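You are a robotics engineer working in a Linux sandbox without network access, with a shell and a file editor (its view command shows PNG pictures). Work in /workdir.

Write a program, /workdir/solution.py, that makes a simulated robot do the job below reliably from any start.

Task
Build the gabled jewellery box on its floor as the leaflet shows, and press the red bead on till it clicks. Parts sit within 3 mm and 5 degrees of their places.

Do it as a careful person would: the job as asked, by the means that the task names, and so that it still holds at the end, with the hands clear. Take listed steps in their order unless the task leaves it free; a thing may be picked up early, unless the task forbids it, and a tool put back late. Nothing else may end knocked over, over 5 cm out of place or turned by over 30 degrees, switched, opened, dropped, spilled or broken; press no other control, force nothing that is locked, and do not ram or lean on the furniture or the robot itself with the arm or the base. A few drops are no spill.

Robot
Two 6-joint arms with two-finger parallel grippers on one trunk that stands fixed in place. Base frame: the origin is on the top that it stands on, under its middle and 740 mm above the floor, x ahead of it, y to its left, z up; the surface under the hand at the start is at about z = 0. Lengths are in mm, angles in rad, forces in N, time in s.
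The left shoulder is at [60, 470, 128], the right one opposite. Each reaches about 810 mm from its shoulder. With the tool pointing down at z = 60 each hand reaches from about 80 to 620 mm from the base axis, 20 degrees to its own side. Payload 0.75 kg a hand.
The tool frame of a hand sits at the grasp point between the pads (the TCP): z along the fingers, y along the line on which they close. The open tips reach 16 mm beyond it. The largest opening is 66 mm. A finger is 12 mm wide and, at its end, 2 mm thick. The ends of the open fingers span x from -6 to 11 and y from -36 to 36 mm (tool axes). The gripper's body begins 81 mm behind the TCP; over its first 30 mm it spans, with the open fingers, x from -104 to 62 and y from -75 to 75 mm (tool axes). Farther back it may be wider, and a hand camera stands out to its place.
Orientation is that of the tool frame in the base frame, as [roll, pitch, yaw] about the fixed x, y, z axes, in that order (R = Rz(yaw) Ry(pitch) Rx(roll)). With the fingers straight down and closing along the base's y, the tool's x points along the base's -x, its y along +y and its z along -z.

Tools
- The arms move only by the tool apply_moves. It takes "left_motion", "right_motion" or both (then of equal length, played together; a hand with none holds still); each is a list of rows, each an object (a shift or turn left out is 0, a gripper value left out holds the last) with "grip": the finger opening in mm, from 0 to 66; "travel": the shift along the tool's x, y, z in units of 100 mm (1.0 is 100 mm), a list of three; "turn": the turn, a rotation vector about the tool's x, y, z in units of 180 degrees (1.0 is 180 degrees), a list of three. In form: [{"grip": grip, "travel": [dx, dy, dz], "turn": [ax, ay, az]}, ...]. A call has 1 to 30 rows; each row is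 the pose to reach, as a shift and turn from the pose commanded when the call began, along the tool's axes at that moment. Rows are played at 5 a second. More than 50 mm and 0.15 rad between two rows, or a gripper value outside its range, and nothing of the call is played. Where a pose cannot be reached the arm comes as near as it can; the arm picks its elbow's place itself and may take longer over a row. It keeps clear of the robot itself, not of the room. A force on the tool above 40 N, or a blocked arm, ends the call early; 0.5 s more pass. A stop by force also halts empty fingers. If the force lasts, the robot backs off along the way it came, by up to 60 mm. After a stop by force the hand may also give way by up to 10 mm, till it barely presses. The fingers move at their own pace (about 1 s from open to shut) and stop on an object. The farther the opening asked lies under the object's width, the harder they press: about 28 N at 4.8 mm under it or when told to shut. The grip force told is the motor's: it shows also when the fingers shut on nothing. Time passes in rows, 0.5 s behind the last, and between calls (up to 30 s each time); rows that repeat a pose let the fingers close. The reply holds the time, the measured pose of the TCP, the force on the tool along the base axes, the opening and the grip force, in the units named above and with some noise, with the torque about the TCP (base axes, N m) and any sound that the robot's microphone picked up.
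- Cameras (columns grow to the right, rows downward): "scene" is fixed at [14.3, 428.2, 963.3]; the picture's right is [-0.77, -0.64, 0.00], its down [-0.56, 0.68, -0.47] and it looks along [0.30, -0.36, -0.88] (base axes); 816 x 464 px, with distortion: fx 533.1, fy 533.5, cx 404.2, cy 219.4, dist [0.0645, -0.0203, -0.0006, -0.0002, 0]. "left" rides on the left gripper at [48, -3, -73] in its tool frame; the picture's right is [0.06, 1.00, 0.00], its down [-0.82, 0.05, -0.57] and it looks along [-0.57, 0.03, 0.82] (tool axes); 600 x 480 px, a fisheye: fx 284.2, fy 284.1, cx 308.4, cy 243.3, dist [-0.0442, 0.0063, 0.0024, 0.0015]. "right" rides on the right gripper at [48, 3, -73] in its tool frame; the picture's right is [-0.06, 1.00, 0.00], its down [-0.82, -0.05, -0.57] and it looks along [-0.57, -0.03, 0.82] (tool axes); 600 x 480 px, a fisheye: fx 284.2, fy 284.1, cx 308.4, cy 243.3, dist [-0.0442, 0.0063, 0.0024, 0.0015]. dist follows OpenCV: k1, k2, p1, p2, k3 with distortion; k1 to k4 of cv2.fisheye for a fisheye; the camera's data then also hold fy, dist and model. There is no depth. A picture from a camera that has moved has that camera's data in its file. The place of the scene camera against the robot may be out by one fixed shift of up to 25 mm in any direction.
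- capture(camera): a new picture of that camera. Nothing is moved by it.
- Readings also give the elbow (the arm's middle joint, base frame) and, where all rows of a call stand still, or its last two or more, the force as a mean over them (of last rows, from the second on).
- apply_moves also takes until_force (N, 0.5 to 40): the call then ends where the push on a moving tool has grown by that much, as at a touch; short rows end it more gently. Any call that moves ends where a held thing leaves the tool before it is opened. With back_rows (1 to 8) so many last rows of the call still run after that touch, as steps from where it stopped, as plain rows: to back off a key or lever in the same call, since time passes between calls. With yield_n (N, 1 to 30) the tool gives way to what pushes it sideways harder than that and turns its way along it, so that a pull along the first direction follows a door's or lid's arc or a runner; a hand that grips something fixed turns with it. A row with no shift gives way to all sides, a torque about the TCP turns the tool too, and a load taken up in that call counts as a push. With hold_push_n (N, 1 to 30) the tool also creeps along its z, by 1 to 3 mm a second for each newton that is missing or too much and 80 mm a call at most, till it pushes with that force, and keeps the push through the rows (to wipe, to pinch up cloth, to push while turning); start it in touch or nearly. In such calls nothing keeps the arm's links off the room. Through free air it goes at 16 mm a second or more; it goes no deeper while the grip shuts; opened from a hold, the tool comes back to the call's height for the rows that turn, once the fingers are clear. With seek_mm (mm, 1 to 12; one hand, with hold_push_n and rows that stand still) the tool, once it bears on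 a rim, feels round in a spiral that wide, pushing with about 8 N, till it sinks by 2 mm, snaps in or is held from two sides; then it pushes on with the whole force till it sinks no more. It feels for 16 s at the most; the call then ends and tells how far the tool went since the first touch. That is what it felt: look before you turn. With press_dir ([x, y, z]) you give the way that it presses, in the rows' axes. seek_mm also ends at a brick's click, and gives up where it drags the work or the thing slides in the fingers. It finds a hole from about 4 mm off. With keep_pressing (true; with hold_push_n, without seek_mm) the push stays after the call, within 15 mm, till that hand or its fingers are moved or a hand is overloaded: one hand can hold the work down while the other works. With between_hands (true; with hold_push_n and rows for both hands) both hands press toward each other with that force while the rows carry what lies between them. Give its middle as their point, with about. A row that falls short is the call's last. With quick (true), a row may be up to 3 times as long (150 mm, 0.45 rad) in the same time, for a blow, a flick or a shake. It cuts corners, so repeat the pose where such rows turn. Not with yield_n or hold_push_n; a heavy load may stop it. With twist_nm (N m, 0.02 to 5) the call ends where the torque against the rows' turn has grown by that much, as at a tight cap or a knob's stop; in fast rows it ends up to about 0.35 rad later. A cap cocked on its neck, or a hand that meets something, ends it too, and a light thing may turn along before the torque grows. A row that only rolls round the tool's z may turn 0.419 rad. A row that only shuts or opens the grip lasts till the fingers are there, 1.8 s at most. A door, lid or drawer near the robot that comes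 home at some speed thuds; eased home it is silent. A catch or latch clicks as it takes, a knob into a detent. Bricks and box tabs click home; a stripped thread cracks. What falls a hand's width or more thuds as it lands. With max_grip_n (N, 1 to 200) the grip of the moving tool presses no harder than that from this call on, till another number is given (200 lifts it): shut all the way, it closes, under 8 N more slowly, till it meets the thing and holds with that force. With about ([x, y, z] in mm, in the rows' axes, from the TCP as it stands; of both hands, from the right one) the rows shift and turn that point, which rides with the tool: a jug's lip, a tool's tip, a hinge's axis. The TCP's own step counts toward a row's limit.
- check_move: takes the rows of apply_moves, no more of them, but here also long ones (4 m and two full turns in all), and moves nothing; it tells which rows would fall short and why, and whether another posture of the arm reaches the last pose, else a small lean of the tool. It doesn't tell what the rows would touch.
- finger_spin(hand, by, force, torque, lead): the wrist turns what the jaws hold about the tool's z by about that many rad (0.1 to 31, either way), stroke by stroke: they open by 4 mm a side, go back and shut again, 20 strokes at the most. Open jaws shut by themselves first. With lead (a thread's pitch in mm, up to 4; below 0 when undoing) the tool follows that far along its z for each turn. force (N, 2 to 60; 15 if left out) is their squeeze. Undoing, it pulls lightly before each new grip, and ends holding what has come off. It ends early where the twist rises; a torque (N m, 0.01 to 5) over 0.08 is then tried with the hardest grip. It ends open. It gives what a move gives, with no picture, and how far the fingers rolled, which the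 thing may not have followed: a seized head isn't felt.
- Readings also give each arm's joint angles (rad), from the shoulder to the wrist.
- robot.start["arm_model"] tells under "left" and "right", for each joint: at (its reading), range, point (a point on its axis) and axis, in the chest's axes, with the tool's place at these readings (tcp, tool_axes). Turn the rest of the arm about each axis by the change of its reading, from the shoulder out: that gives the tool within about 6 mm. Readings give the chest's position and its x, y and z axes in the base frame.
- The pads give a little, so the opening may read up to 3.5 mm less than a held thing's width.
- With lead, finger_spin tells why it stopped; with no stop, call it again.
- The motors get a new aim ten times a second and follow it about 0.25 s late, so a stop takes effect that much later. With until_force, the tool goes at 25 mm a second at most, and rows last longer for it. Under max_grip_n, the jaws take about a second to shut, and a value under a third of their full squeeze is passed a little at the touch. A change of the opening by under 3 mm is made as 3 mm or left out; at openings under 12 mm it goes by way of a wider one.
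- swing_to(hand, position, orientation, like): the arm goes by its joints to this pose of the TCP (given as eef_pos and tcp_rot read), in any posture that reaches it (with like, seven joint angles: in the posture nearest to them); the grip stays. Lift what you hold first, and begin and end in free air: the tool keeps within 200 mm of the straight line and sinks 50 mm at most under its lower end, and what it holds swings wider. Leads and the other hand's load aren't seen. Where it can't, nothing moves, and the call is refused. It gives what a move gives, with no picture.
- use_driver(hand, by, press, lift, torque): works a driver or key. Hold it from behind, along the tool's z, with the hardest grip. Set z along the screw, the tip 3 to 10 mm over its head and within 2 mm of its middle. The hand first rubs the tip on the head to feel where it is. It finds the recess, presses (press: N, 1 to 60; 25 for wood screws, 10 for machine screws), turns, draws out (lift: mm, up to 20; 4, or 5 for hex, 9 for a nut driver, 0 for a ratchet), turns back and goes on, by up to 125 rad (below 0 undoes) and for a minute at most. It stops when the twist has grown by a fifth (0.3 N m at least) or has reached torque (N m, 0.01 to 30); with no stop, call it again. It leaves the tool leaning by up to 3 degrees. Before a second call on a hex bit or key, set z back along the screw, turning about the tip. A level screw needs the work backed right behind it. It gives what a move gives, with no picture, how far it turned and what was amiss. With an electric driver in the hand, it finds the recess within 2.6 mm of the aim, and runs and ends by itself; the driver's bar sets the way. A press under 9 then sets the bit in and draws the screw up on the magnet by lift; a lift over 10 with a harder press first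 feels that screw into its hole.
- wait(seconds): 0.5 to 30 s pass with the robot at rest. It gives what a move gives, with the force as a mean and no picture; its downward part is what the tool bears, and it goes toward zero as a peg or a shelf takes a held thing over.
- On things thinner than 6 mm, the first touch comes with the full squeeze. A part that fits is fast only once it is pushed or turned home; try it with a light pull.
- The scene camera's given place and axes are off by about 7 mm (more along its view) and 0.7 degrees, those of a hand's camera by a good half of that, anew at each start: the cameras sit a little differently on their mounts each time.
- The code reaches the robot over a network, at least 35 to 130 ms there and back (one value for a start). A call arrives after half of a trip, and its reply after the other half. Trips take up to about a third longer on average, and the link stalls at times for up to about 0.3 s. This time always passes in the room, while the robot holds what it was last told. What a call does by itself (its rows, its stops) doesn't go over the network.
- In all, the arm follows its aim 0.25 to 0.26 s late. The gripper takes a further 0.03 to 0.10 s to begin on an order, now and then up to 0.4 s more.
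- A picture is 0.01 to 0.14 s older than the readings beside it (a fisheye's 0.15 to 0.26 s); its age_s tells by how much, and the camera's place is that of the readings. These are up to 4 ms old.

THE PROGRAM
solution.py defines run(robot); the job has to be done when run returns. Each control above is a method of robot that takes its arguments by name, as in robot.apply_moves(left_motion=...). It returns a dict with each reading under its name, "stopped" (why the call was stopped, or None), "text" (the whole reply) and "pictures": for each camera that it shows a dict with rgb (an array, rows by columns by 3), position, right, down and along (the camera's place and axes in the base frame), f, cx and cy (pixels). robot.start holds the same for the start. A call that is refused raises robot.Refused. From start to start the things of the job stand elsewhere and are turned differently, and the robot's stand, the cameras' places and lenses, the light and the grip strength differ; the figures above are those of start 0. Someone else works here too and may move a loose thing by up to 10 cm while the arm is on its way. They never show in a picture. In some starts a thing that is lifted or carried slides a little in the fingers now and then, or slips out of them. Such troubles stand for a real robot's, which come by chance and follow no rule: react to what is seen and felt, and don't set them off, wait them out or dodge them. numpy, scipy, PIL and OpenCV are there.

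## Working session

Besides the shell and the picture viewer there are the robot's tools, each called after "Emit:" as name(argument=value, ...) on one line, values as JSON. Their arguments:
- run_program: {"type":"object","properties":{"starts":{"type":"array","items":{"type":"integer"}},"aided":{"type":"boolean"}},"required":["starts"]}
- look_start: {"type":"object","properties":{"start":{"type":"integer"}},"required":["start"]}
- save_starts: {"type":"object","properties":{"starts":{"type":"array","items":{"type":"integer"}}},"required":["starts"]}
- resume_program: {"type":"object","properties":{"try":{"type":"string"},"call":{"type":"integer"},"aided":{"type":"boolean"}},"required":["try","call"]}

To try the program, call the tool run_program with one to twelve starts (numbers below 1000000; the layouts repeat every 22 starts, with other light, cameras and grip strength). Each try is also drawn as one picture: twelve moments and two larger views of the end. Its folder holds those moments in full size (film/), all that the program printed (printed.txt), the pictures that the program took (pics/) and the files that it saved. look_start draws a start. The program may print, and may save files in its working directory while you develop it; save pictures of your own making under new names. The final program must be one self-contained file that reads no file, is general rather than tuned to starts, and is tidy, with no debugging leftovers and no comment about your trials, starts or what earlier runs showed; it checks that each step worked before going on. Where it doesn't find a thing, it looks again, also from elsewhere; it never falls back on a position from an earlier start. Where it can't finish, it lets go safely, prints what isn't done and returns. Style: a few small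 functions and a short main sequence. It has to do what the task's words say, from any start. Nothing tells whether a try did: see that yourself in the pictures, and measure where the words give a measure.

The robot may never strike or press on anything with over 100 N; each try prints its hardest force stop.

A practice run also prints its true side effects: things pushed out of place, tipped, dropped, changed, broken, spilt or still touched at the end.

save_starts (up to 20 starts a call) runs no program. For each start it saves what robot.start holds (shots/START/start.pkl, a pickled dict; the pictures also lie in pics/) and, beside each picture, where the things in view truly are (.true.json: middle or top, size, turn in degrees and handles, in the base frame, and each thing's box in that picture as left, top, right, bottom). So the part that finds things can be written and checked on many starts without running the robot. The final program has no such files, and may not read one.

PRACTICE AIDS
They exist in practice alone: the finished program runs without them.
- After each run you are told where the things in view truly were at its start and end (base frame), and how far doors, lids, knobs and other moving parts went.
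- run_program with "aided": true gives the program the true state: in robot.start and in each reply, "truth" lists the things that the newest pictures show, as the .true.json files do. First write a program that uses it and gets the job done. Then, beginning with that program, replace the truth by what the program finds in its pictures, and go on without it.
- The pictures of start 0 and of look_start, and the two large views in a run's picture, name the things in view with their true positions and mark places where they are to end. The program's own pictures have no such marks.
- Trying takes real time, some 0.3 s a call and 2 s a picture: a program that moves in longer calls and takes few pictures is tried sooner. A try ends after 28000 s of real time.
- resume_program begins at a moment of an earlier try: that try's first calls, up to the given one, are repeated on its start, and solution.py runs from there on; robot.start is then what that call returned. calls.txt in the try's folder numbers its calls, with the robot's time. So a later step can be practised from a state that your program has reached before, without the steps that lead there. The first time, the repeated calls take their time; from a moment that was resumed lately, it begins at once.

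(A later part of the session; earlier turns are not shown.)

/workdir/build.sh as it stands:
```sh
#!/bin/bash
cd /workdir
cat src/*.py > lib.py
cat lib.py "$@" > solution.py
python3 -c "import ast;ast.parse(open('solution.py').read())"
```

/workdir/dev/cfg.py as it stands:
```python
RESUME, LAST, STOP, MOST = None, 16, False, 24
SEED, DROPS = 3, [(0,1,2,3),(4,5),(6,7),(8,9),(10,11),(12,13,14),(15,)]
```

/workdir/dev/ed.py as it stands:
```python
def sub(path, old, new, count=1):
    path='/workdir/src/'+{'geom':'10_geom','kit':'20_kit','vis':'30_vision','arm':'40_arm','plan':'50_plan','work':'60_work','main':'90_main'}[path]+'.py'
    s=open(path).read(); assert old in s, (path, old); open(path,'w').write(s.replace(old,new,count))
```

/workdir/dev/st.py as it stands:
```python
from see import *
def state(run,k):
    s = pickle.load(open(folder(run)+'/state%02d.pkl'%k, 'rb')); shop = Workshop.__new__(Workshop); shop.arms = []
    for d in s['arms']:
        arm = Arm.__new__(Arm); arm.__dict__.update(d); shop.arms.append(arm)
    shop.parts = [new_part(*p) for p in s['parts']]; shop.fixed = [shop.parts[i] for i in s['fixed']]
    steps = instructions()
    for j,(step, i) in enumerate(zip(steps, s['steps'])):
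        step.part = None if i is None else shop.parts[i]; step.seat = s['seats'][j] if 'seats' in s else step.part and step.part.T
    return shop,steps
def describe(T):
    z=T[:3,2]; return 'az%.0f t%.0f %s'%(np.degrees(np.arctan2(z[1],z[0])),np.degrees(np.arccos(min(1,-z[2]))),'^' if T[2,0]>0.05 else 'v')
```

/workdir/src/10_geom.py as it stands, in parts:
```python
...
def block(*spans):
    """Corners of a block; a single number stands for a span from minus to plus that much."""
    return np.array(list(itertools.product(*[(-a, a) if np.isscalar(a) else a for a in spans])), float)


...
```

```bash
cd /workdir; SKIP="grip|shift|bear|watch" W=150 dev/lg 046_start16 10 13 | head -150
```

```text
1019 STEP 10 gable
1019 PLAN seat gable right from [70 -352 44] az-90 t65 pad [0 0 28]  -> [0 62 138] az-0 t65 cost 0.83 cpu 551
1025 v143 q0.87 d0.7/0.6  0.55/1.9
1026 slide r miss [-0.3 -0.5 -2.6][-0.2 -0.2 0.1] F [2 0 2] gap 16.0
1027 slide r miss [-1.1 0.1 -1.1][-0.2 0.4 0.2] F [-2 -1 1] gap 16.0
1029 slide r miss [0.7 0.2 3.5][-0.1 -0.4 -0.1] F [-1 -1 -4] gap 4.1
1036 v144 q0.72 d6.4/2.7 [-4.3 0.5 20.9][0.5 -2.1 0.1] 0.60/1.0 0.65/0.9
1040 v145 q0.71 d0.8/0.3 [-1.9 4.9 20.1][0.6 -0.5 0.3] 0.66/1.3 0.65/0.8
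1044 v146 q0.72 d0.3/0.2 [-0.3 -0.8 10.1][-0.3 0.2 -0.8] 0.57/1.5 0.66/0.8
1048 v147 q0.71 d0.3/0.3 [-1.5 -0.2 4.1][-0.3 0.3 -0.8] 0.60/1.5 0.64/0.9
1052 v148 q0.80 d0.3/0.3 [0.8 -0.2 2.2][-0.4 0.5 -0.9] 0.62/1.5 0.64/0.9
1053 sink [-0.0 -0.0 -7.2] F [-0 3 3]
1056 v149 q0.72 d0.4/0.4 [0.7 -0.9 -4.7][-0.7 0.6 -1.4] 0.61/1.4 0.62/0.8
1057 sink [-0.9 0.8 -8.0] F [-1 -2 3]
1060 v150 q0.72 d0.5/0.3 [-0.3 -0.9 -11.9][-0.7 0.7 -1.5] 0.64/1.4 0.64/0.5
1061 sink [-0.8 0.4 -6.6] F [0 1 3]
1064 v151 q0.80 d0.4/0.5 [0.2 -0.7 -17.4][-0.6 0.3 -1.6] 0.67/1.5 0.60/0.9
1066 slide r miss [-0.6 -1.2 -0.1][0.1 0.3 0.3] F [0 0 -3] gap 17.3
1069 v152 q0.69 d1.0/0.5 [0.3 -0.6 -17.5][-0.4 0.1 -1.3] 0.66/1.6 0.69/1.3
1069 STEP 11 gable
1069 PLAN seat gable right from [-5 -352 44] az0 t0 pad [0 0 28]  -> [0 -62 138] az0 t0 cost 0.57 cpu 562
1075 v153 q0.89 d0.7/1.0  0.67/2.6
1076 slide r miss [0.2 -1.2 0.9][0.2 -0.3 -0.0] F [1 -2 3] gap 17.3
1077 slide r miss [0.2 0.8 0.4][0.1 -0.0 0.1] F [1 -1 2] gap 17.3
1079 slide r miss [-0.0 0.6 -1.1][-0.2 -0.0 -0.1] F [-2 -0 -4] gap 4.3
1080 DROP gable at [33 -243 132] of 1 swings, length 306
1081 >> apply_moves None right joints allow a turn about the tool's z of: [1.571, -4.363] | heard: thud
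1081 TROUBLE Trouble('left the tool (practice)') travel <- put_in <- carry_out [-90 556 271] [35 -244 142]
1126 found 154 gable[33 -244 46][-0.0 -0.0 1.0] missing [] cpu 617
1136 v155 INSPECT q0.72 [33.7 -243.4 44.7] up [-0.01 -0.00 1.00] gain [6659] cpu 628
1136 PLAN seat gable right from [34 -243 45] az-125 t1 pad [0 0 28]  -> [0 -62 138] az0 t0 cost 0.52 cpu 629
1141 v156 q0.86 d0.2/0.7  0.75/2.0
1142 slide r miss [1.3 -1.4 -0.4][-0.4 0.2 -0.1] F [2 2 2] gap 17.5
1143 slide r miss [0.1 1.2 1.2][0.5 -0.1 -0.1] F [1 -1 2] gap 17.5
1145 slide r miss [-0.7 0.7 -0.2][-0.1 0.2 0.2] F [-1 -1 -4] gap 4.3
1151 v157 q0.65 d2.4/0.9 [-5.1 1.1 29.2][-0.2 -0.3 0.2] 0.77/1.2 0.74/1.7
1155 v158 q0.61 d0.2/0.2 [0.8 3.5 18.7][0.3 -0.9 0.3] 0.77/1.3 0.72/1.8
1159 v159 q0.70 d0.3/0.3 [0.3 0.0 10.5][-0.0 0.2 -0.7] 0.75/1.7 0.75/1.6
1163 v160 q0.60 d0.4/0.1 [-0.5 -1.0 3.4][-0.0 0.1 -0.7] 0.72/1.6 0.72/1.5
1164 sink [-0.0 -0.0 -8.4] F [1 0 3]
1167 v161 q0.67 d0.5/0.4 [0.2 -0.7 -5.4][-0.3 0.4 -0.9] 0.69/1.4 0.75/1.2
1168 sink [-0.4 0.2 -8.0] F [1 2 2]
1171 v162 q0.46 d0.5/0.6 [-0.3 -1.2 -14.4][-0.6 0.1 -1.3] 0.70/0.8 0.70/0.7
1172 sink [0.1 0.8 -4.1] F [-0 1 4]
1175 v163 q0.51 d0.6/1.1 [0.2 -0.8 -16.5][-0.5 1.1 -1.1] 0.71/0.9 0.71/0.9
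1177 slide r miss [-1.3 -2.2 -0.3][0.1 0.2 -0.0] F [0 0 -4] gap 17.3
1180 v164 q0.61 d1.1/0.4 [0.8 0.7 -16.8][0.3 -0.2 -0.6] 0.75/1.2 0.71/1.7
1180 STEP 12 panel
1193 v165 INSPECT q0.94 [-35.3 242.4 24.8] up [0.00 -0.00 1.00] gain [41115 39191] cpu 653
1204 v166 INSPECT q0.82 [-215.7 136.9 18.8] up [0.11 0.03 0.99] gain [36027 33777] cpu 665
1204 PLAN seat panel right from [-216 137 19] az164 t39 pad [3 0 16]  -> [34 -0 143] az-0 t0 cost 0.74 cpu 666
1210 v167 q0.85 d0.4/0.3  0.81/0.4
1211 slide r miss [2.8 -1.9 -0.1][-0.5 0.2 -0.5] F [0 2 2] gap 34.2
1212 slide r miss [0.2 0.8 -0.1][0.1 0.2 -0.1] F [-1 -2 4] gap 34.2
1214 slide r miss [1.7 -0.4 -0.6][0.0 -0.7 0.5] F [-0 -1 -4] gap 21.1
1223 v168 q0.75 d1.4/0.1 [2.7 -0.2 28.6][0.3 -0.2 -0.5] 0.66/0.7 0.70/2.0
1227 v169 q0.66 d0.4/0.1 [1.0 4.4 17.2][0.4 -0.4 -0.6] 0.65/1.1 0.63/1.9
1231 v170 q0.71 d0.2/0.2 [0.3 -1.9 0.4][-0.3 0.0 -0.8] 0.65/1.1 0.64/1.8
1235 v171 q0.67 d0.3/0.2 [-0.5 0.5 8.8][0.1 -0.2 -0.7] 0.64/1.1 0.62/1.8
1239 v172 q0.66 d0.3/0.2 [-0.5 -0.8 -0.6][-0.4 -0.0 -1.0] 0.58/1.1 0.62/1.9
1243 v173 q0.68 d0.4/0.1 [-0.7 -0.2 5.9][-0.2 -0.3 -0.9] 0.61/1.4 0.61/1.9
1244 sink [-0.0 -0.0 -10.9] F [6 8 3]
1247 v174 q0.80 d0.5/0.2 [-0.5 -0.8 -6.8][-0.3 -0.2 -0.9] 0.62/1.2 0.62/1.8
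1249 slide r miss [-0.2 -0.9 -0.9][-0.2 -0.1 -0.2] F [-7 -10 -4] gap 33.8
1252 v175 q0.72 d0.8/1.2 [0.4 -0.7 -7.8][-0.1 -1.2 -0.5] 0.66/0.9 0.63/1.9
1252 STEP 13 panel
1252 PLAN seat panel left from [-35 242 25] az-2 t5 pad [3 0 16]  -> [-34 0 143] az0 t50 cost 0.45 cpu 681
1258 v176 q0.95 d0.4/0.4  0.85/2.2
1259 slide l miss [1.1 -0.9 -0.3][-0.0 -0.2 -0.3] F [-0 -1 3] gap 34.0
1260 slide l miss [0.7 -0.5 0.2][-0.1 -0.1 -0.2] F [0 -0 2] gap 34.0
1262 slide l miss [-0.8 -0.7 0.1][0.0 0.4 0.4] F [-1 -1 -4] gap 20.9
1266 DROP panel at [-72 83 201] of 4 swings, length 335
1267 >> apply_moves None left joints allow a turn about the tool's z of: [4.363, -1.571] | heard: thud
1267 TROUBLE Trouble('left the tool (practice)') travel <- put_in <- carry_out [-73 80 215] [-88 -403 270]
1309 found 177 panel[-121 52 22][0.5 0.0 -0.9] missing [] cpu 736
1322 v178 INSPECT q0.89 [-120.7 52.6 21.6] up [0.50 -0.00 -0.87] gain [26349 26349] cpu 754
1322 PLAN hold panel left from [-121 53 22] az-23 t61 pad [26 83 2]   cost 2.04 cpu 757
1328 v179 q0.37 d4.7/4.6  0.57/2.8
1329 slide l miss [1.3 1.2 -0.3][0.3 -0.1 0.0] F [-0 5 1] gap 16.9
1330 slide l miss [0.8 -1.3 -0.7][0.2 0.2 0.1] F [-0 5 2] gap 16.9
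1332 slide l miss [0.9 4.7 -1.4][0.4 0.1 0.8] F [1 -0 -4] gap 4.3
1335 REFUSED swing_to it found no way there; nothing moved
1341 v180 q0.72 d5.4/1.2  0.25/2.6 0.58/0.8
1341 EXAMINED pad [18 78 2] change 6.7/1.2
1341 PLAN seat panel right from OTHER pad [3 0 16]  -> [-34 0 143] az0 t30 cost 1.85 cpu 762
1349 v181 q0.78 d4.7/5.5  0.74/1.6
1350 slide r miss [0.0 0.3 -1.4][-0.3 -0.1 -0.1] F [6 5 -1] gap 33.8
1351 slide r miss [-1.0 0.5 2.1][0.1 -0.0 0.1] F [5 6 1] gap 33.8
1354 slide l miss [1.6 -1.2 -3.7][0.5 0.4 -0.3] F [1 -2 -2] gap 17.3
1362 v182 q0.83 d5.3/1.9 [-8.8 -3.2 24.4][-0.4 1.6 -1.5] 0.49/1.9 0.49/1.3
1366 v183 q0.80 d0.5/0.5 [-2.7 1.4 21.7][0.5 -0.8 0.2] 0.49/2.4 0.51/0.9
1370 v184 q0.77 d0.7/0.5 [0.2 -1.6 12.0][0.8 0.4 -1.3] 0.48/2.8 0.52/1.2
1374 v185 q0.69 d0.5/0.2 [1.8 0.4 3.6][-0.3 0.0 -0.9] 0.42/2.7 0.32/1.5
1378 v186 q0.86 d2.5/0.6 [2.9 1.5 10.0][-0.3 -0.4 0.6] 0.42/1.5 0.37/1.7
1382 v187 q0.84 d0.9/0.1 [0.7 -0.3 11.9][0.1 -0.0 -0.1] 0.46/1.4 0.39/2.0
1386 v188 q0.87 d0.1/0.2 [-0.1 -1.0 4.5][0.2 -0.1 -0.1] 0.43/1.2 0.40/2.0
1387 sink [-0.0 -0.0 -9.5] F [1 2 8]
1390 v189 q0.75 d0.2/0.7 [6.3 -1.3 1.0][0.1 -0.6 -0.3] 0.50/1.4 0.27/1.8
1394 v190 q0.82 d0.2/0.3 [-0.3 -0.6 3.9][0.1 0.4 -0.1] 0.49/1.0 0.40/1.5
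1398 v191 q0.86 d0.0/0.1 [-1.1 0.6 3.7][-0.0 0.0 -0.9] 0.50/1.1 0.42/1.2
1399 sink [-0.0 -0.0 -8.7] F [2 2 9]
1402 v192 q0.77 d0.2/0.3 [5.3 1.1 0.9][0.1 -0.6 -0.9] 0.46/1.4 0.34/1.4
1406 v193 q0.77 d0.4/0.5 [0.2 0.1 2.5][-0.2 0.3 -0.7] 0.48/1.1 0.38/1.2
1407 sink [-0.0 -0.0 -7.5] F [0 2 6]
1410 v194 q0.79 d0.3/0.3 [5.2 0.4 0.8][0.1 -0.3 -0.9] 0.47/1.2 0.36/1.3
1414 v195 q0.83 d0.4/0.4 [1.0 0.6 3.6][0.3 0.7 -1.0] 0.45/0.9 0.41/1.2
1418 v196 q0.87 d0.2/0.2 [-2.7 0.6 2.3][0.1 0.7 -0.8] 0.49/0.6 0.40/0.9
1422 v197 q0.85 d0.2/0.1 [2.1 -0.7 3.1][0.1 0.6 -0.8] 0.44/0.8 0.39/1.1
1426 v198 q0.83 d0.2/0.2 [-2.6 1.8 2.9][0.2 0.6 -0.8] 0.47/0.7 0.40/0.9
1430 v199 q0.83 d0.2/0.0 [-1.7 -0.3 4.2][0.3 0.7 -0.8] 0.49/0.7 0.42/1.0
1431 sink [-0.0 -0.0 -9.2] F [2 4 8]
1434 v200 q0.78 d0.3/0.4 [4.8 -0.3 0.5][0.1 -0.1 -0.6] 0.46/1.0 0.33/1.1
1438 v201 q0.85 d0.4/0.3 [-1.7 -1.1 3.8][-0.1 0.9 -0.8] 0.48/0.8 0.40/0.9
1442 v202 q0.88 d0.4/0.2 [-0.3 -0.9 4.0][0.1 0.7 -0.7] 0.47/0.7 0.42/1.1
1443 sink [-0.0 -0.0 -9.0] F [-0 1 6]
1446 v203 q0.80 d0.3/0.4 [5.1 -0.4 0.5][0.2 0.2 -0.7] 0.42/0.9 0.34/1.1
1450 v204 q0.88 d0.6/0.5 [1.2 -0.2 4.7][0.4 0.9 -0.7] 0.44/0.7 0.43/0.8
1454 v205 q0.81 d0.2/0.1 [-0.5 1.6 4.3][0.2 0.2 -0.7] 0.46/0.6 0.40/0.9
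1458 v206 q0.89 d0.2/0.1 [0.7 -1.1 3.2][0.1 0.3 -0.6] 0.44/0.5 0.43/1.0
1459 sink [-0.0 -0.0 -8.2] F [1 2 6]
1462 v207 q0.74 d0.2/0.3 [6.1 -0.8 0.6][0.1 -0.3 -0.7] 0.46/0.9 0.33/1.1
1466 v208 q0.86 d0.2/0.3 [0.8 -0.4 3.2][-0.1 0.4 -0.7] 0.43/0.6 0.43/1.0
1470 v209 q0.87 d0.3/0.1 [-1.8 -0.9 3.4][-0.1 0.5 -0.8] 0.49/0.6 0.42/0.7
1471 sink [-0.0 -0.0 -8.4] F [1 3 7]
1474 v210 q0.79 d0.4/0.3 [4.3 -1.6 0.4][0.1 -0.2 -0.8] 0.50/0.9 0.32/1.0
1478 v211 q0.90 d0.6/0.4 [-1.7 -0.6 3.0][0.1 0.5 -0.7] 0.52/0.7 0.40/0.7
1482 v212 q0.87 d0.2/0.2 [0.8 -1.4 5.1][0.2 0.4 -0.8] 0.45/0.8 0.41/0.7
1486 v213 q0.88 d0.3/0.1 [0.9 -0.8 4.1][0.2 0.5 -0.7] 0.45/0.7 0.42/0.8
1487 sink [-0.0 -0.0 -9.1] F [0 1 6]
1490 v214 q0.80 d0.2/0.4 [6.5 -0.5 0.5][0.1 -0.1 -0.9] 0.47/0.9 0.30/1.0
1494 v215 q0.76 d0.4/0.3 [1.8 -0.6 1.4][-0.4 0.6 -0.6] 0.43/0.9 0.35/1.0
1498 v216 q0.85 d0.4/0.3 [-1.0 -0.2 2.4][-0.2 0.8 -0.6] 0.50/0.3 0.40/0.8
1499 sink [-0.0 -0.0 -7.4] F [1 3 6]
1502 v217 q0.80 d0.2/0.1 [4.0 -0.1 0.7][0.0 0.1 -0.7] 0.49/0.7 0.37/0.6
1506 v218 q0.86 d0.3/0.1 [-2.0 1.8 4.6][-0.0 0.8 -0.7] 0.49/0.4 0.44/0.7
1510 v219 q0.88 d0.1/0.1 [0.5 -0.4 3.5][-0.0 0.7 -0.8] 0.43/0.4 0.42/0.9
1511 sink [-0.0 -0.0 -8.5] F [1 3 7]
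1514 v220 q0.81 d0.3/0.3 [5.4 -0.1 0.4][0.1 0.1 -0.8] 0.47/0.7 0.38/0.7
1518 v221 q0.89 d0.4/0.3 [-0.2 -0.7 4.0][0.1 1.0 -0.7] 0.46/0.4 0.42/0.8
1522 v222 q0.88 d0.2/0.1 [1.2 -0.2 4.9][0.1 0.9 -0.6] 0.44/0.5 0.42/0.8
1523 sink [-0.0 -0.0 -9.9] F [2 6 8]
1526 v223 q0.91 d0.3/0.5 [7.4 -0.0 0.4][0.0 -0.1 -0.6] 0.45/0.8 0.37/0.7
1530 v224 q0.78 d0.2/0.4 [1.2 -1.1 2.1][-0.2 1.2 -0.8] 0.42/0.6 0.35/0.9
1534 v225 q0.92 d0.3/0.1 [-1.6 0.0 4.1][0.2 0.1 -0.9] 0.48/0.3 0.41/0.8
1535 sink [-0.0 -0.0 -9.1] F [0 2 7]
1538 v226 q0.84 d0.4/0.4 [1.1 0.3 0.8][0.1 -0.6 -0.8] 0.47/0.5 0.34/0.4
1542 v227 q0.90 d0.3/0.3 [-1.2 1.5 4.7][-0.0 0.0 -0.8] 0.49/0.4 0.43/0.8
1542 TROUBLE Trouble('the panel does not go in') put_in <- carry_out [37 119 239] [-41 3 168]
1544 slide r miss [-0.7 -1.3 -0.3][0.2 0.4 -0.2] F [-2 -1 -5] gap 21.1
1551 v228 q0.79 d0.9/0.2  0.70/1.1 0.60/1.2
```

```bash
cd /workdir; SKIP="xxx" W=170 dev/lg 046_start16 7 7 | sed -n 8,50p
```

```text
642 slide r miss [-0.6 1.2 -1.4][0.4 0.4 0.2] F [-1 -0 -4] gap 4.3
643 DROP short wall at [-64 -250 125] of 1 swings, length 297
644 grip r 40 gap 40.1 moved [0.9 1.3 0.1][-0.2 -0.1 0.5]
644 TROUBLE Trouble('left the tool (practice)') travel <- put_in <- carry_out [-90 556 270] [-62 -250 157]
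645 grip r 0 gap 0.0 moved [0.2 0.3 0.1][0.1 -0.0 -0.1]
647 grip l 66 gap 66.1 moved [-0.9 0.2 -0.5][0.0 0.1 0.2]
670 grip r 66 gap 65.9 moved [-0.1 -0.1 0.2][-0.0 0.1 0.2]
692 found 94 short wall[-31 -233 36][-1.0 0.0 0.3] missing [] cpu 357
693 grip r 66 gap 65.9 moved [0.8 -0.7 3.4][-0.1 -0.6 -0.1]
703 v095 INSPECT q0.61 [-32.1 -233.8 36.8] up [-0.97 0.01 0.23] gain [15916 14255] cpu 370
703 PLAN hold short wall right from [-32 -234 37] az90 t48 pad [0 -34 6] SCOOP 42  cost 6.73 cpu 374
704 grip r 50.0 gap 49.9 moved [1.5 1.1 0.5][0.0 -0.3 0.2]
708 v096 q0.75 d1.8/1.6  0.69/0.6
709 slide r miss [2.0 -2.4 2.0][-0.2 -0.1 -0.1] F [2 -1 4] gap 49.9
710 slide r miss [-2.2 -0.6 -1.7][-0.3 0.0 -0.2] F [2 -1 3] gap 49.9
711 grip r 0 gap 13.0 moved [3.3 -6.4 -4.2][-1.2 -0.4 -0.9]
712 slide r miss [-1.7 3.7 -1.4][0.2 -0.2 0.5] F [-0 -1 -4] gap 4.3
713 grip l 66 gap 66.1 moved [0.0 0.0 0.0][0.0 0.0 0.0]
719 v097 q0.86 d7.7/11.8  0.77/0.4 0.82/1.5
719 EXAMINED pad [-0 -31 4] change 4.4/11.8
719 PLAN hold short wall left from OTHER pad [0 0 15]   cost 1.15 cpu 380
722 grip l 17.0 gap 17.5 moved [-0.5 0.5 0.8][-0.2 0.1 0.0]
726 v098 q0.90 d0.8/0.4  0.73/1.8
727 slide l miss [-0.5 0.7 -1.7][0.0 0.1 -0.0] F [-1 4 0] gap 17.5
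728 slide l miss [0.5 -0.3 -0.3][0.1 0.1 -0.1] F [-3 4 0] gap 17.5
729 grip l 0 gap 4.3 moved [1.0 -1.3 -0.5][-0.2 0.0 0.2]
730 grip r 17.0 gap 17.3 moved [0.2 0.1 0.3][-0.1 0.0 0.1]
731 slide r miss [-1.5 -0.2 -0.7][-0.0 -0.2 -0.0] F [3 5 -1] gap 17.3
733 grip r 66 gap 66.1 moved [-0.1 -1.0 0.8][-0.1 -0.2 -0.2]
740 v099 q0.72 d2.9/4.1  0.71/0.4 0.76/0.7
740 EXAMINED pad [1 -1 14] change 2.5/4.1
740 PLAN seat short wall right from OTHER pad [0 0 60]  -> [0 -80 66] az180 t10 cost 0.42 cpu 384
743 grip r 17.0 gap 16.9 moved [-0.8 -0.8 -0.9][0.0 0.0 -0.4]
746 v100 q0.69 d2.8/0.4  0.65/0.5
747 slide r miss [-0.4 -0.1 -0.7][0.0 0.4 0.0] F [-4 -4 0] gap 16.9
748 slide r miss [0.1 -0.0 0.2][-0.0 -0.1 -0.0] F [-3 -5 1] gap 16.9
749 grip r 0 gap 4.3 moved [0.6 0.7 0.2][0.2 -0.0 -0.1]
750 grip l 17.0 gap 17.3 moved [1.1 -0.3 0.7][-0.3 -0.2 0.2]
751 slide l miss [-1.3 1.1 1.3][0.2 0.4 0.0] F [4 -4 -4] gap 17.3
755 watch [-152 90 229] az-50 t55
758 v101 q0.64 d5.2/0.6 [5.0 1.6 20.9][-0.4 0.1 0.0] 0.73/2.5 0.68/3.2
762 v102 q0.63 d0.5/0.6 [-0.7 1.1 22.9][1.0 -0.2 -0.8] 0.70/3.3 0.67/3.3
766 v103 q0.60 d0.6/0.4 [0.1 -0.6 5.2][0.1 -0.5 -0.6] 0.72/3.3 0.66/3.3
```

```bash
cd /workdir; for r in runs/038* runs/042* runs/044*; do echo "$r: $(grep TROUBLE $r/log.txt | cut -c1-110 | head -6 | tr '\n' '|')"; done; ls runs/044_start27 | grep -v pkl; tail -3 runs/044_start27/printed.txt
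```

```text
runs/038_start10:  940  1182 TROUBLE Trouble('the left arm fell short') moved <- play <- follow <- slide <- reach_for <- take <-|
runs/038_start11:  943  1174 TROUBLE Lost('the bead is not where it was') locate <- locate <- reach_for <- take <- carry_out [-9| 964  1204 TROUBLE Lost('the bead is not where it was') locate <- locate <- measure <- put_in <- carry_out [-8| 971  1214 TROUBLE Lost('the bead is not where it was') locate <- locate <- measure <- examine <- make_sure [-|
runs/038_start14: 1158  1566 TROUBLE Lost('the bead is not where it was') locate <- locate <- measure <- enter <- <genexpr> <- p|1172  1588 TROUBLE Lost('the bead is not where it was') locate <- locate <- measure <- put_in <- carry_out [-8|1181  1601 TROUBLE Lost('the bead is not where it was') locate <- locate <- measure <- examine <- make_sure [-|1190  1614 TROUBLE Lost('the bead is not where it was') locate <- locate <- measure <- examine <- make_sure [-|1199  1627 TROUBLE Lost('the bead is not where it was') locate <- locate <- measure <- examine <- make_sure [-|1208  1640 TROUBLE Lost('the bead is not where it was') locate <- locate <- measure <- examine <- make_sure [-|
runs/038_start17:  737   952 TROUBLE Trouble('the right arm cannot swing on: it found no way there; nothing moved') swing <- swi|1001  1314 TROUBLE Lost('the bead is not where it was') locate <- locate <- measure <- put_in <- carry_out [53|1008  1324 TROUBLE Lost('the bead is not where it was') locate <- locate <- measure <- examine <- make_sure [-|
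runs/042_start19: 
runs/042_start22:  723   860 TROUBLE Lost('the panel is not where it was') locate <- locate <- reach_for <- take <- carry_out [-| 933  1177 TROUBLE Trouble('the bead has moved') reach_for <- take <- carry_out [-134 385 78] [-91 -411 271]| 933  1177 TROUBLE Lost('the bead is out of reach') plan [-134 385 78] [-91 -411 271]| 959  1227 TROUBLE Trouble('the bead has moved') reach_for <- take <- carry_out [-134 385 78] [-92 -411 271]| 959  1227 TROUBLE Lost('the bead is out of reach') plan [-134 385 78] [-92 -411 271]|
runs/042_start23: 
runs/042_start24:   57   114 TROUBLE Trouble('stopped (left hand): the held thing left the tool; the commanded pose is now the m| 284   463 TROUBLE Lost('the post is out of reach') plan [37 81 146] [90 -50 154]| 298   488 TROUBLE Lost('the post is out of reach') plan [170 325 92] [-90 -410 269]| 310   518 TROUBLE Lost('the post is out of reach') plan [171 325 93] [-90 -410 269]| 322   548 TROUBLE Lost('the post is not where it was') inspect <- make_sure [172 324 94] [-90 -411 269]| 374   658 TROUBLE Lost('the post is out of reach') plan [171 338 77] [-88 -409 274]|
runs/042_start25: 
runs/042_start26: 
runs/044_start27: 
runs/044_start28: 
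runs/044_start29: 
runs/044_start30:  688   864 TROUBLE Lost('the panel is not where it was') inspect <- make_sure [-3 228 98] [-141 -412 269]|
runs/044_start31: 
runs/044_start32: 
calls.txt
film.png
log.txt
printed.txt
solution.py
The box is built and its bead is pressed on.
calls 963 1329.5
```

```bash
cd /workdir; SKIP="grip|shift|bear|watch" W=170 dev/lg 046_start8 6 7 | grep -v -E "^[0-9]+ (v[0-9]+ q|sink)" | head -60; echo; SKIP="grip|shift|bear|watch|slide" W=170 dev/lg 046_start18 6 7 | grep -v -E "^[0-9]+ (v[0-9]+ q|sink)" | head -20
```

```text
609 STEP 6 short wall
609 PLAN seat short wall right from [-75 -352 50] az-90 t25 pad [0 0 60]  -> [0 80 66] az-0 t25 cost 1.84 cpu 431
616 slide r miss [-0.7 0.9 0.0][-0.1 0.1 0.3] F [1 -0 4] gap 17.2
617 slide r miss [0.5 0.4 0.3][0.1 -0.1 0.3] F [1 1 1] gap 17.2
619 slide r miss [-0.1 0.3 0.7][0.4 0.2 -0.3] F [-1 0 -4] gap 4.2
679 slide r miss [-1.0 -0.1 3.6][0.4 0.3 -0.4] F [1 0 -3] gap 17.2
682 STEP 7 short wall
682 PLAN seat short wall right from [-133 -352 50] az0 t0 pad [0 0 60]  -> [0 -80 66] az0 t0 cost 0.18 cpu 445
688 slide r miss [-0.0 0.1 0.1][0.0 -0.1 0.0] F [1 0 2] gap 17.2
689 slide r miss [0.5 -0.4 0.7][0.1 -0.2 0.1] F [0 1 3] gap 17.2
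691 slide r miss [-0.1 -0.4 0.4][-0.1 0.0 -0.1] F [1 -1 -2] gap 4.2
693 DROP short wall at [-27 -163 140] of 2 swings, length 315
694 TROUBLE Trouble('left the tool (practice)') travel <- put_in <- carry_out [-139 548 270] [-27 -161 172]
742 found 94 short wall[-190 -153 10][-1.0 -0.2 0.0] missing [] cpu 475
753 v095 INSPECT q0.78 [-189.8 -153.4 10.1] up [-0.98 -0.17 0.05] gain [17308 15107] cpu 482
753 TROUBLE Lost('the short wall is out of reach') plan [-138 547 274] [-202 -120 83]
766 v096 INSPECT q0.83 [-190.3 -153.1 10.3] up [-0.98 0.17 -0.04] gain [16389 14020] cpu 490
766 TROUBLE Lost('the short wall is out of reach') plan [-138 547 274] [-157 -140 83]
770 REFUSED swing_to it found no way there; nothing moved
771 REFUSED swing_to it found no way there; nothing moved
780 v097 INSPECT q0.76 [-190.1 -153.3 10.3] up [-0.98 -0.17 0.05] gain [17099 14855] cpu 498
780 TROUBLE Lost('the short wall is out of reach') plan [-138 547 274] [-201 -120 84]
791 v098 INSPECT q0.81 [-190.2 -153.1 10.3] up [-0.99 0.16 -0.05] gain [17235 14774] cpu 505
791 TROUBLE Lost('the short wall is out of reach') plan [-138 547 274] [-189 -199 76]
803 v099 INSPECT q0.80 [-190.1 -153.2 9.9] up [-0.99 -0.16 0.05] gain [15960 13856] cpu 513
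803 TROUBLE Lost('the short wall is out of reach') plan [-138 547 274] [-160 -135 83]
815 v100 INSPECT q0.75 [-190.1 -153.3 10.3] up [-0.98 -0.17 0.05] gain [17219 15008] cpu 521
815 TROUBLE Lost('the short wall is out of reach') plan [-138 547 274] [-202 -120 83]
827 v101 INSPECT q0.82 [-190.2 -153.2 10.2] up [-0.99 0.16 -0.05] gain [17265 14841] cpu 529
827 TROUBLE Lost('the short wall is out of reach') plan [-138 547 274] [-188 -199 76]
840 v102 INSPECT q0.77 [-190.1 -153.4 10.3] up [-0.98 -0.17 0.05] gain [17102 14823] cpu 537
840 TROUBLE Lost('the short wall is out of reach') plan [-138 547 274] [-202 -120 84]
851 v103 INSPECT q0.79 [-190.2 -153.1 10.2] up [-0.99 0.17 -0.05] gain [17388 14976] cpu 544
851 TROUBLE Lost('the short wall is out of reach') plan [-138 547 274] [-189 -200 76]
862 v104 INSPECT q0.79 [-190.2 -153.1 10.3] up [-0.99 0.17 -0.05] gain [17371 14918] cpu 551
862 TROUBLE Lost('the short wall is out of reach') plan [-138 547 274] [-189 -199 76]
867 REFUSED swing_to it found no way there; nothing moved
868 REFUSED swing_to it found no way there; nothing moved
869 REFUSED swing_to it found no way there; nothing moved
878 v105 INSPECT q0.76 [-190.1 -153.4 10.3] up [-0.99 -0.17 0.05] gain [17173 14902] cpu 559
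878 TROUBLE Lost('the short wall is out of reach') plan [-138 547 274] [-201 -119 84]
878 _work:2309 <- g:2236 <- build:2188 <- build:2314 <- run:2198 <- run:2320 Enough()

474 STEP 6 short wall
474 PLAN seat short wall right from [-75 -352 50] az-90 t15 pad [0 0 60]  -> [0 80 66] az-0 t15 cost 1.28 cpu 298
487 DROP short wall at [17 -63 174] of 3 swings, length 467
488 TROUBLE Trouble('left the tool (practice)') travel <- put_in <- carry_out [-88 551 270] [18 -63 205]
533 found 64 short wall[0 -17 30][-1.0 0.0 0.0] missing [] cpu 329
544 v065 INSPECT q0.87 [15.5 -16.8 31.3] up [-1.00 -0.01 -0.01] gain [5511 4729] cpu 340
557 v066 INSPECT q0.72 [12.3 -16.7 31.0] up [-1.00 0.00 0.00] gain [4921 4271] cpu 351
557 TROUBLE Lost('the short wall is out of reach') plan [-88 552 273] [-10 -169 102]
570 v067 INSPECT q0.00 [13.4 -17.1 65.8] up [0.01 1.00 0.00] gain [-652 -1829] cpu 373
570 TROUBLE Lost('the short wall is not where it was') inspect <- make_sure [-89 552 273] [22 -12 151]
611 found 68 short wall[0 -17 30][-1.0 0.0 -0.0] missing [] cpu 398
622 v069 INSPECT q0.83 [15.0 -16.8 31.2] up [-1.00 0.00 -0.01] gain [5348 4620] cpu 409
635 v070 INSPECT q0.74 [12.4 -16.7 30.6] up [-1.00 0.02 0.00] gain [5436 4762] cpu 425
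635 TROUBLE Lost('the short wall is out of reach') plan [-88 552 273] [-10 -169 102]
648 v071 INSPECT q0.80 [12.3 -16.7 31.2] up [-1.00 0.00 -0.01] gain [5905 5176] cpu 437
648 TROUBLE Lost('the short wall is out of reach') plan [-88 552 273] [-11 -154 127]
661 v072 INSPECT q0.71 [12.4 -16.7 30.9] up [-1.00 0.01 -0.00] gain [5620 4926] cpu 448
661 TROUBLE Lost('the short wall is out of reach') plan [-88 552 273] [-14 -169 101]
674 v073 INSPECT q0.75 [12.3 -16.8 31.3] up [-1.00 -0.01 -0.01] gain [5186 4519] cpu 458
674 TROUBLE Lost('the short wall is out of reach') plan [-88 552 273] [14 -171 102]
```

```bash
cd /workdir; cat dev/t52.py; cat dev/t53.py; cat dev/sum53.py; cat dev/t15.py; cat dev/t42.py; ls -la my/*.txt /tmp/*.txt 2>/dev/null | tail
```

```text
"""drops along the real routes -> drops.pkl"""
from phys import *
rng=np.random.default_rng(int(sys.argv[1])); out=[]
for run in sys.argv[2:]:
    for k in range(16):
        shop,steps=shop_of(run,k); step=steps[k]
        parts=[p for p in shop.parts if p.kind==step.kind and p not in shop.fixed]
        for a in shop.arms: a.q=shop.posture(a,*PARK); a.gap=66
        if not parts: continue
        p=shop.plan(step,parts); arm=p.arm; part=p.part
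        arm.load,arm.grasp,arm.gap=part,p.grasp.held,p.grasp.width; arm.q=arm.joints(shifted(part.T@arm.grasp,LIFT*Z))
        if p.goal is None: continue
        goal=arm.joints(shifted(p.goal,(step.depth+HOVER if p.purpose=='seat' else LIFT)*Z)@arm.grasp)
        r=shop.route(arm,goal)
        if r is None: print('no route',run,k); continue
        qs=[arm.q]+r; Q=np.vstack([np.linspace(a,b,20) for a,b in zip(qs,qs[1:])]); T=arm.tool(Q)@inv(arm.grasp)
        s=np.r_[0,np.cumsum(norm(np.diff(T[:,:3,3],axis=0),axis=1))]
        for j in range(3):
            i=min(np.searchsorted(s,rng.uniform(0.03,1)*s[-1]),len(s)-1); part.T=T[i]
            v=unit(T[i,:3,3]-T[max(i-2,0),:3,3])*rng.uniform(0,300)
            out.append(dict(run=run,k=k,i=shop.parts.index(part),start=T[i],T=fall(shop.parts,part,v,rng.normal(0,2,3))))
pickle.dump(out,open(f'drops{sys.argv[1]}.pkl','wb')); print(len(out))
"""plan-only recovery of modelled drops: t53.py FILE [i,j,.. | k=4,5]"""
from phys import *
D=pickle.load(open(sys.argv[1],'rb')); sel=sys.argv[2] if len(sys.argv)>2 else ''
which=[i for i,d in enumerate(D) if d['k'] in eval(sel[2:]+',')] if sel.startswith('k=') else eval('['+sel+']') if sel else range(len(D))
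V=len(sys.argv)>3
def setup(d):
    shop,steps=shop_of(d['run'],d['k']); step=steps[d['k']]
    for a in shop.arms: a.q=shop.posture(a,*PARK); a.gap=66; a.swing=lambda q,a=a: setattr(a,'q',q)
    part=shop.parts[d['i']]; part.T=d['T']
    if part.kind=='bead':
        m=part.middle(); part.T=min([pose(R,m)@SHAPES['bead'].centred for R in BEAD_TURNS],key=lambda T:-T[:3,2]@d['T'][:3,2])
    return shop,step,part
_r=Room.route
def route(self,goal,load):
    r=_r(self,goal,load); a=self.arm
    if r is None and V: print('   NO ROUTE',a.side,'load' if a.load else '',[(q.round(2),a.tool(q)[:3,3].round(),[round(t.query(P)[0].min()) for P in (apply(a.tool(q),load),a.forearm(q)) for t in (self.things,self.robot,self.own_base)]) for q in (a.q,goal)])
    return r
Room.route=route
if __name__=='__main__':
  for n in which:
    shop,step,part=setup(D[n]); t=time.time(); out=[]
    line=f'{n} {part.kind} {part.middle().round()} up {part.T[2,:3].round(1)}:'
    fails=0
    for it in range(10):
      try:
        p=shop.plan(step,[part]); out.append(show(p,shop) if V else p.purpose+('H' if p.meeting is not None else 'S' if p.grasp.opening==SCOOP else '')+p.arm.side[0]+' %.1f'%p.cost); arm,giver=p.arm,shop.holder()
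        if not arm.load:
            shop.park(arm if giver else shop.other(arm))
            if giver: shop.travel(giver,giver.joints(p.meeting@giver.grasp))
            T=part.T@p.grasp.start; way=-T[:3,2] if giver else way_out(T); arm.gap=p.grasp.opening; arm.tries.append(T); shop.travel(arm,arm.joints(shifted(T,LIFT*way)))
            if p.purpose=='press': break
            if p.purpose=='drag': part.T=shifted(p.goal,2*Z); part.T=fall(shop.parts,part,seconds=1); arm.q=arm.joints(shifted(p.goal@p.grasp.held,LIFT*Z)); continue
            arm.load,arm.grasp,arm.gap,arm.opening=part,p.grasp.held,p.grasp.width,p.grasp.width+SLACK
            arm.q=arm.joints(T if giver else shifted(T,(LIFT+30*(p.grasp.opening==SCOOP))*Z)); part.T=arm.tool()@inv(arm.grasp)
            if giver: giver.load=None; giver.q=giver.joints(giver.tool()@pose(p=-LIFT*Z))
        shop.park(shop.other(arm))
        if p.purpose=='seat': shop.travel(arm,arm.joints(shifted(p.goal,(step.depth+HOVER)*Z)@arm.grasp)); break
        if p.purpose=="put down": shop.travel(arm,arm.joints(shifted(p.goal,LIFT*Z)@arm.grasp)); arm.load=None; part.T=p.goal; part.T=fall(shop.parts,part,seconds=1)
        else: shop.travel(arm,arm.joints(meeting_places(shop.room(arm),part,arm.grasp,40)[0][0]@arm.grasp))
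      except Trouble as e:
        out.append('('+str(e)+')'); fails+=1
        if fails>2: out.append('!!'); break
    else: out.append('!! endless')
    print(line,(' | ' if not V else '\n    ').join(out),'%.0fs'%(time.time()-t),flush=True)
import sys,re,collections
c=collections.defaultdict(collections.Counter)
for f in sys.argv[1:]:
  for l in open(f):
    k=re.match(r'\d+ ([a-z ]+) \[',l).group(1); r=l.split(']: ')[1]
    c[k]['way' if 'no clear' in r else 'FAIL' if '!!' in r else 'drag' if 'drag' in r else 'scoop' if 'holdS' in r else 'hand' if 'H' in r else 'table' if 'put' in r else 'direct']+=1
    c[k]['H']+=r.count('H')
    if '!!' in r or r.count('|')>3: print(f[-5],l,end='')
for k in c: print(k,dict(c[k]))
from st import *
import importlib.util
def shop_of(run,k,name=None):
    s = pickle.load(open(folder(run)+'/'+(name or 'state%02d.pkl'%k), 'rb')); shop = Workshop.__new__(Workshop); shop.arms = []
    shop.parts = [new_part(*p) for p in s['parts']]; shop.fixed = [shop.parts[i] for i in s['fixed']]; shop.unsure=set(); shop.strays=set()
    for d in s['arms']:
        arm = Arm.__new__(Arm); arm.__dict__.update(dict(opening=66,setbacks=0,tries=[]),**d); shop.arms.append(arm); arm.load=None if arm.load is None else shop.parts[arm.load]
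    steps = instructions()
    for j,(step, i) in enumerate(zip(steps, s['steps'])):
        step.part = None if i is None else shop.parts[i]; step.seat = s['seats'][j] if 'seats' in s else step.part and step.part.T
    return shop,steps
def show(p,shop):
    g=p.grasp
    return f"{p.purpose} {p.arm.side} from {'hand' if p.arm.load else 'OTHER' if shop.holder() else describe(p.part.T@g.start)} pad {apply(g.held,PAD[None])[0].round()} {'SCOOP %.0f'%gap_between(g.start,g.held)[1] if g.opening==SCOOP else ''} "+('' if p.goal is None else f"-> {new_part(p.part.kind,p.goal).middle().round()} {describe(p.goal@g.held)}")+f" c{p.cost:.2f}"
if __name__=='__main__':
    for kind in PINCHES:
        t=time.time(); print(kind,len(usual_grasps(kind)),len(all_grasps(kind)),len(scoops(kind)),'%.1fs'%(time.time()-t))
    for k in range(16):
        shop,steps=shop_of(sys.argv[1],k); step=steps[k]; t=time.time()
        parts=[p for p in shop.parts if p.kind==step.kind and p not in shop.fixed]
        p=shop.plan(step,parts); t=time.time()-t
        can=[direct_plan([Holds(Room(a,shop.without(p.part)),p.part,usual_grasps(step.kind))],step.goals,step.depth+HOVER) for a in shop.arms]
        print(k,step.kind,show(p,shop),'%.1fs'%t,['%.1f'%c.cost if c else '-' for c in can])
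"""carry routes: t42.py RUN.. ; draws top and side view"""
from t15 import *
ims=[]
for run in sys.argv[1:]:
    top=np.full((900,560,3),255,np.uint8); side=np.full((900,400,3),255,np.uint8)
    f=lambda p:(int(300+p[0]),int(450-p[1])); g=lambda p:(int(20+p[2]),int(450-p[1]))
    cv2.rectangle(top,f((-165,420)),f((135,-420)),(0,0,0)); cv2.rectangle(top,f((-56,95)),f((56,-95)),(0,0,0))
    for z in (0,100,200,300): cv2.line(side,g((0,450,z)),g((0,-450,z)),(200,200,200))
    for k in range(16):
        shop,steps=shop_of(run,k); step=steps[k]
        parts=[p for p in shop.parts if p.kind==step.kind and p not in shop.fixed]
        for a in shop.arms: a.q=shop.posture(a,*PARK); a.gap=66
        p=shop.plan(step,parts); arm=p.arm; part=p.part
        arm.load,arm.grasp,arm.gap=part,p.grasp.held,p.grasp.width; arm.q=arm.joints(shifted(part.T@arm.grasp,LIFT*Z))
        goal=arm.joints(shifted(p.goal,(step.depth+HOVER if p.purpose=='seat' else LIFT)*Z)@arm.grasp); t=time.time()
        r=shop.route(arm,goal); t=time.time()-t; qs=[arm.q]+r
        Q=np.vstack([np.linspace(a,b,20) for a,b in zip(qs,qs[1:])]); P=(arm.tool(Q)@inv(arm.grasp)@inv(part.shape.centred))[:,:3,3]
        col=tuple(int(c) for c in cv2.applyColorMap(np.uint8([[k*16]]),cv2.COLORMAP_HSV)[0,0]*0.8)
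        for a,b in zip(P,P[1:]): cv2.line(top,f(a),f(b),col,2); cv2.line(side,g(a),g(b),col,2)
        cv2.putText(top,str(k),f(P[0]),0,0.5,col,1)
        print(k,step.kind[:5],len(r),'z%.0f/%.0f x%.0f..%.0f L%.0f %.1fs;'%(P[:,2].mean(),P[:,2].max(),P[:,0].min(),P[:,0].max(),norm(np.diff(P,axis=0),axis=1).sum(),t),end=' ')
    print(); ims.append(cv2.resize(np.hstack([top,side]),None,fx=.6,fy=.6,interpolation=cv2.INTER_AREA))
sheet(ims,2)
-rw-r--r-- 1 agent agent  1996 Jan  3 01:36 /tmp/a.txt
-rw-r--r-- 1 agent agent  1996 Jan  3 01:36 /tmp/b.txt
-rw-r--r-- 1 agent agent 10641 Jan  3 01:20 /tmp/r1.txt
-rw-r--r-- 1 agent agent   769 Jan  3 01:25 /tmp/r1b.txt
-rw-r--r-- 1 agent agent 10426 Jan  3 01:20 /tmp/r2.txt
-rw-r--r-- 1 agent agent  1206 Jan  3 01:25 /tmp/r2b.txt
```

```bash
cd /workdir; export OMP_NUM_THREADS=1
cat dev/ed.py; cat > dev/e1.py <<'EOF'
from ed import sub
sub('plan', "block((-45, 0, 45), (0,), (-30, 0, 30, 70))", "block((-100, -50, 0, 45), (0,), (-30, 0, 30, 70))")
sub('plan', "3 * ((abs(x) < 80) & (abs(y) < 120))", "6 * ((abs(x) < 80) & (abs(y) < 120))")
EOF
cd dev; python e1.py; cd ..; ./build.sh; cd dev; time python t42.py 044_start27 044_start30
```

```text
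def sub(path, old, new, count=1):
    path='/workdir/src/'+{'geom':'10_geom','kit':'20_kit','vis':'30_vision','arm':'40_arm','plan':'50_plan','work':'60_work','main':'90_main'}[path]+'.py'
    s=open(path).read(); assert old in s, (path, old); open(path,'w').write(s.replace(old,new,count))
0 post 4 z105/110 x-107..41 L539 0.8s; 1 post 3 z103/105 x-92..-21 L491 0.9s; 2 post 2 z100/110 x-27..41 L340 1.1s; 3 post 2 z103/105 x-41..95 L350 1.2s; 4 long  3 z147/184 x-75..41 L288 0.8s; 5 long  3 z128/170 x-133..-41 L275 0.4s; 6 short 3 z135/171 x-130..-0 L525 1.0s; 7 short 2 z129/170 x-133..0 L323 0.5s; 8 inser 2 z149/175 x-6..55 L286 0.6s; 9 frame 3 z139/155 x0..73 L318 1.0s; 10 gable 3 z160/193 x-30..70 L477 1.5s; 11 gable 2 z108/183 x-5..26 L322 0.5s; 12 panel 1 z68/70 x-36..-30 L17 0.6s; 13 panel 3 z132/204 x-186..-34 L400 1.1s; 14 beam 4 z135/208 x-153..0 L253 0.7s; 15 bead 1 z159/217 x-120..38 L505 0.5s; 
0 post 4 z111/134 x-21..42 L478 0.9s; 1 post 2 z98/105 x-109..-41 L486 0.8s; 2 post 2 z99/109 x-26..41 L340 1.0s; 3 post 2 z103/105 x-41..95 L350 1.2s; 4 long  2 z151/176 x-75..41 L306 0.9s; 5 long  2 z146/170 x-133..-41 L260 0.5s; 6 short 3 z139/186 x-119..-0 L523 0.8s; 7 short 2 z131/169 x-133..0 L325 0.7s; 8 inser 3 z136/169 x-0..34 L268 1.0s; 9 frame 2 z134/156 x0..73 L314 0.9s; 10 gable 4 z142/193 x-110..0 L514 2.3s; 11 gable 2 z110/183 x-44..70 L396 0.7s; 12 panel 1 z69/70 x-80..-36 L60 0.6s; 13 panel 3 z169/243 x-115..61 L481 1.2s; 14 beam 3 z154/208 x-170..-0 L283 0.7s; 15 bead 3 z152/219 x-164..0 L440 1.0s; 
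real	0m45.143s
user	0m44.615s
sys	0m0.167s
```

View /workdir/my/a.png

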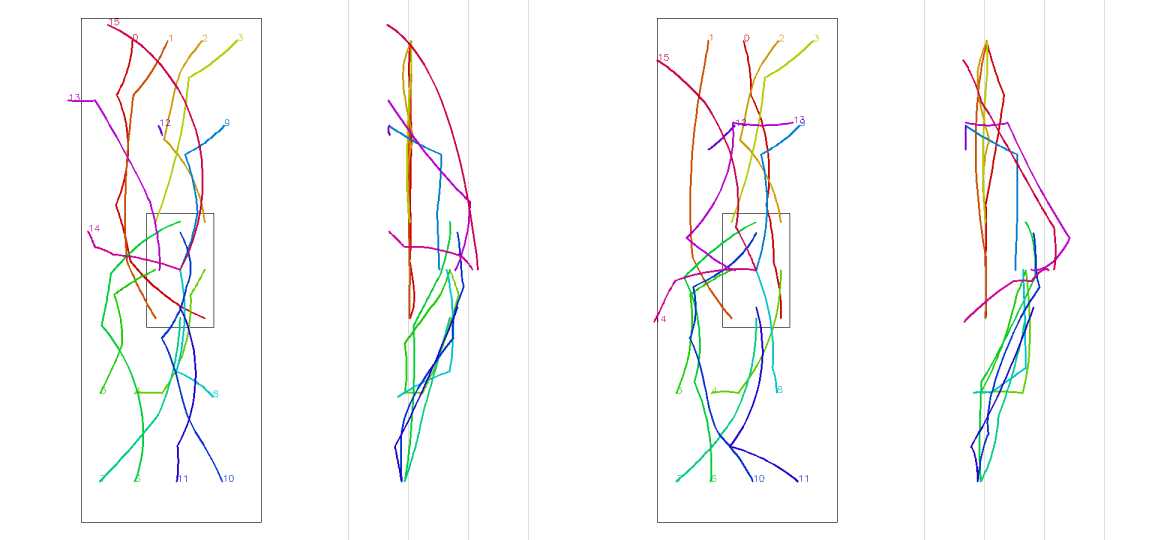

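```bash
cd /workdir; export OMP_NUM_THREADS=1; echo 'RESUME, LAST, STOP, MOST = None, 16, False, 45' > dev/cfg.py; ./build.sh dev/cfg.py dev/hook.py; cd dev; timeout 400 python mock.py 13 1 2>&1 | tail -5
```

```text
FAILED 88 Enough()
```

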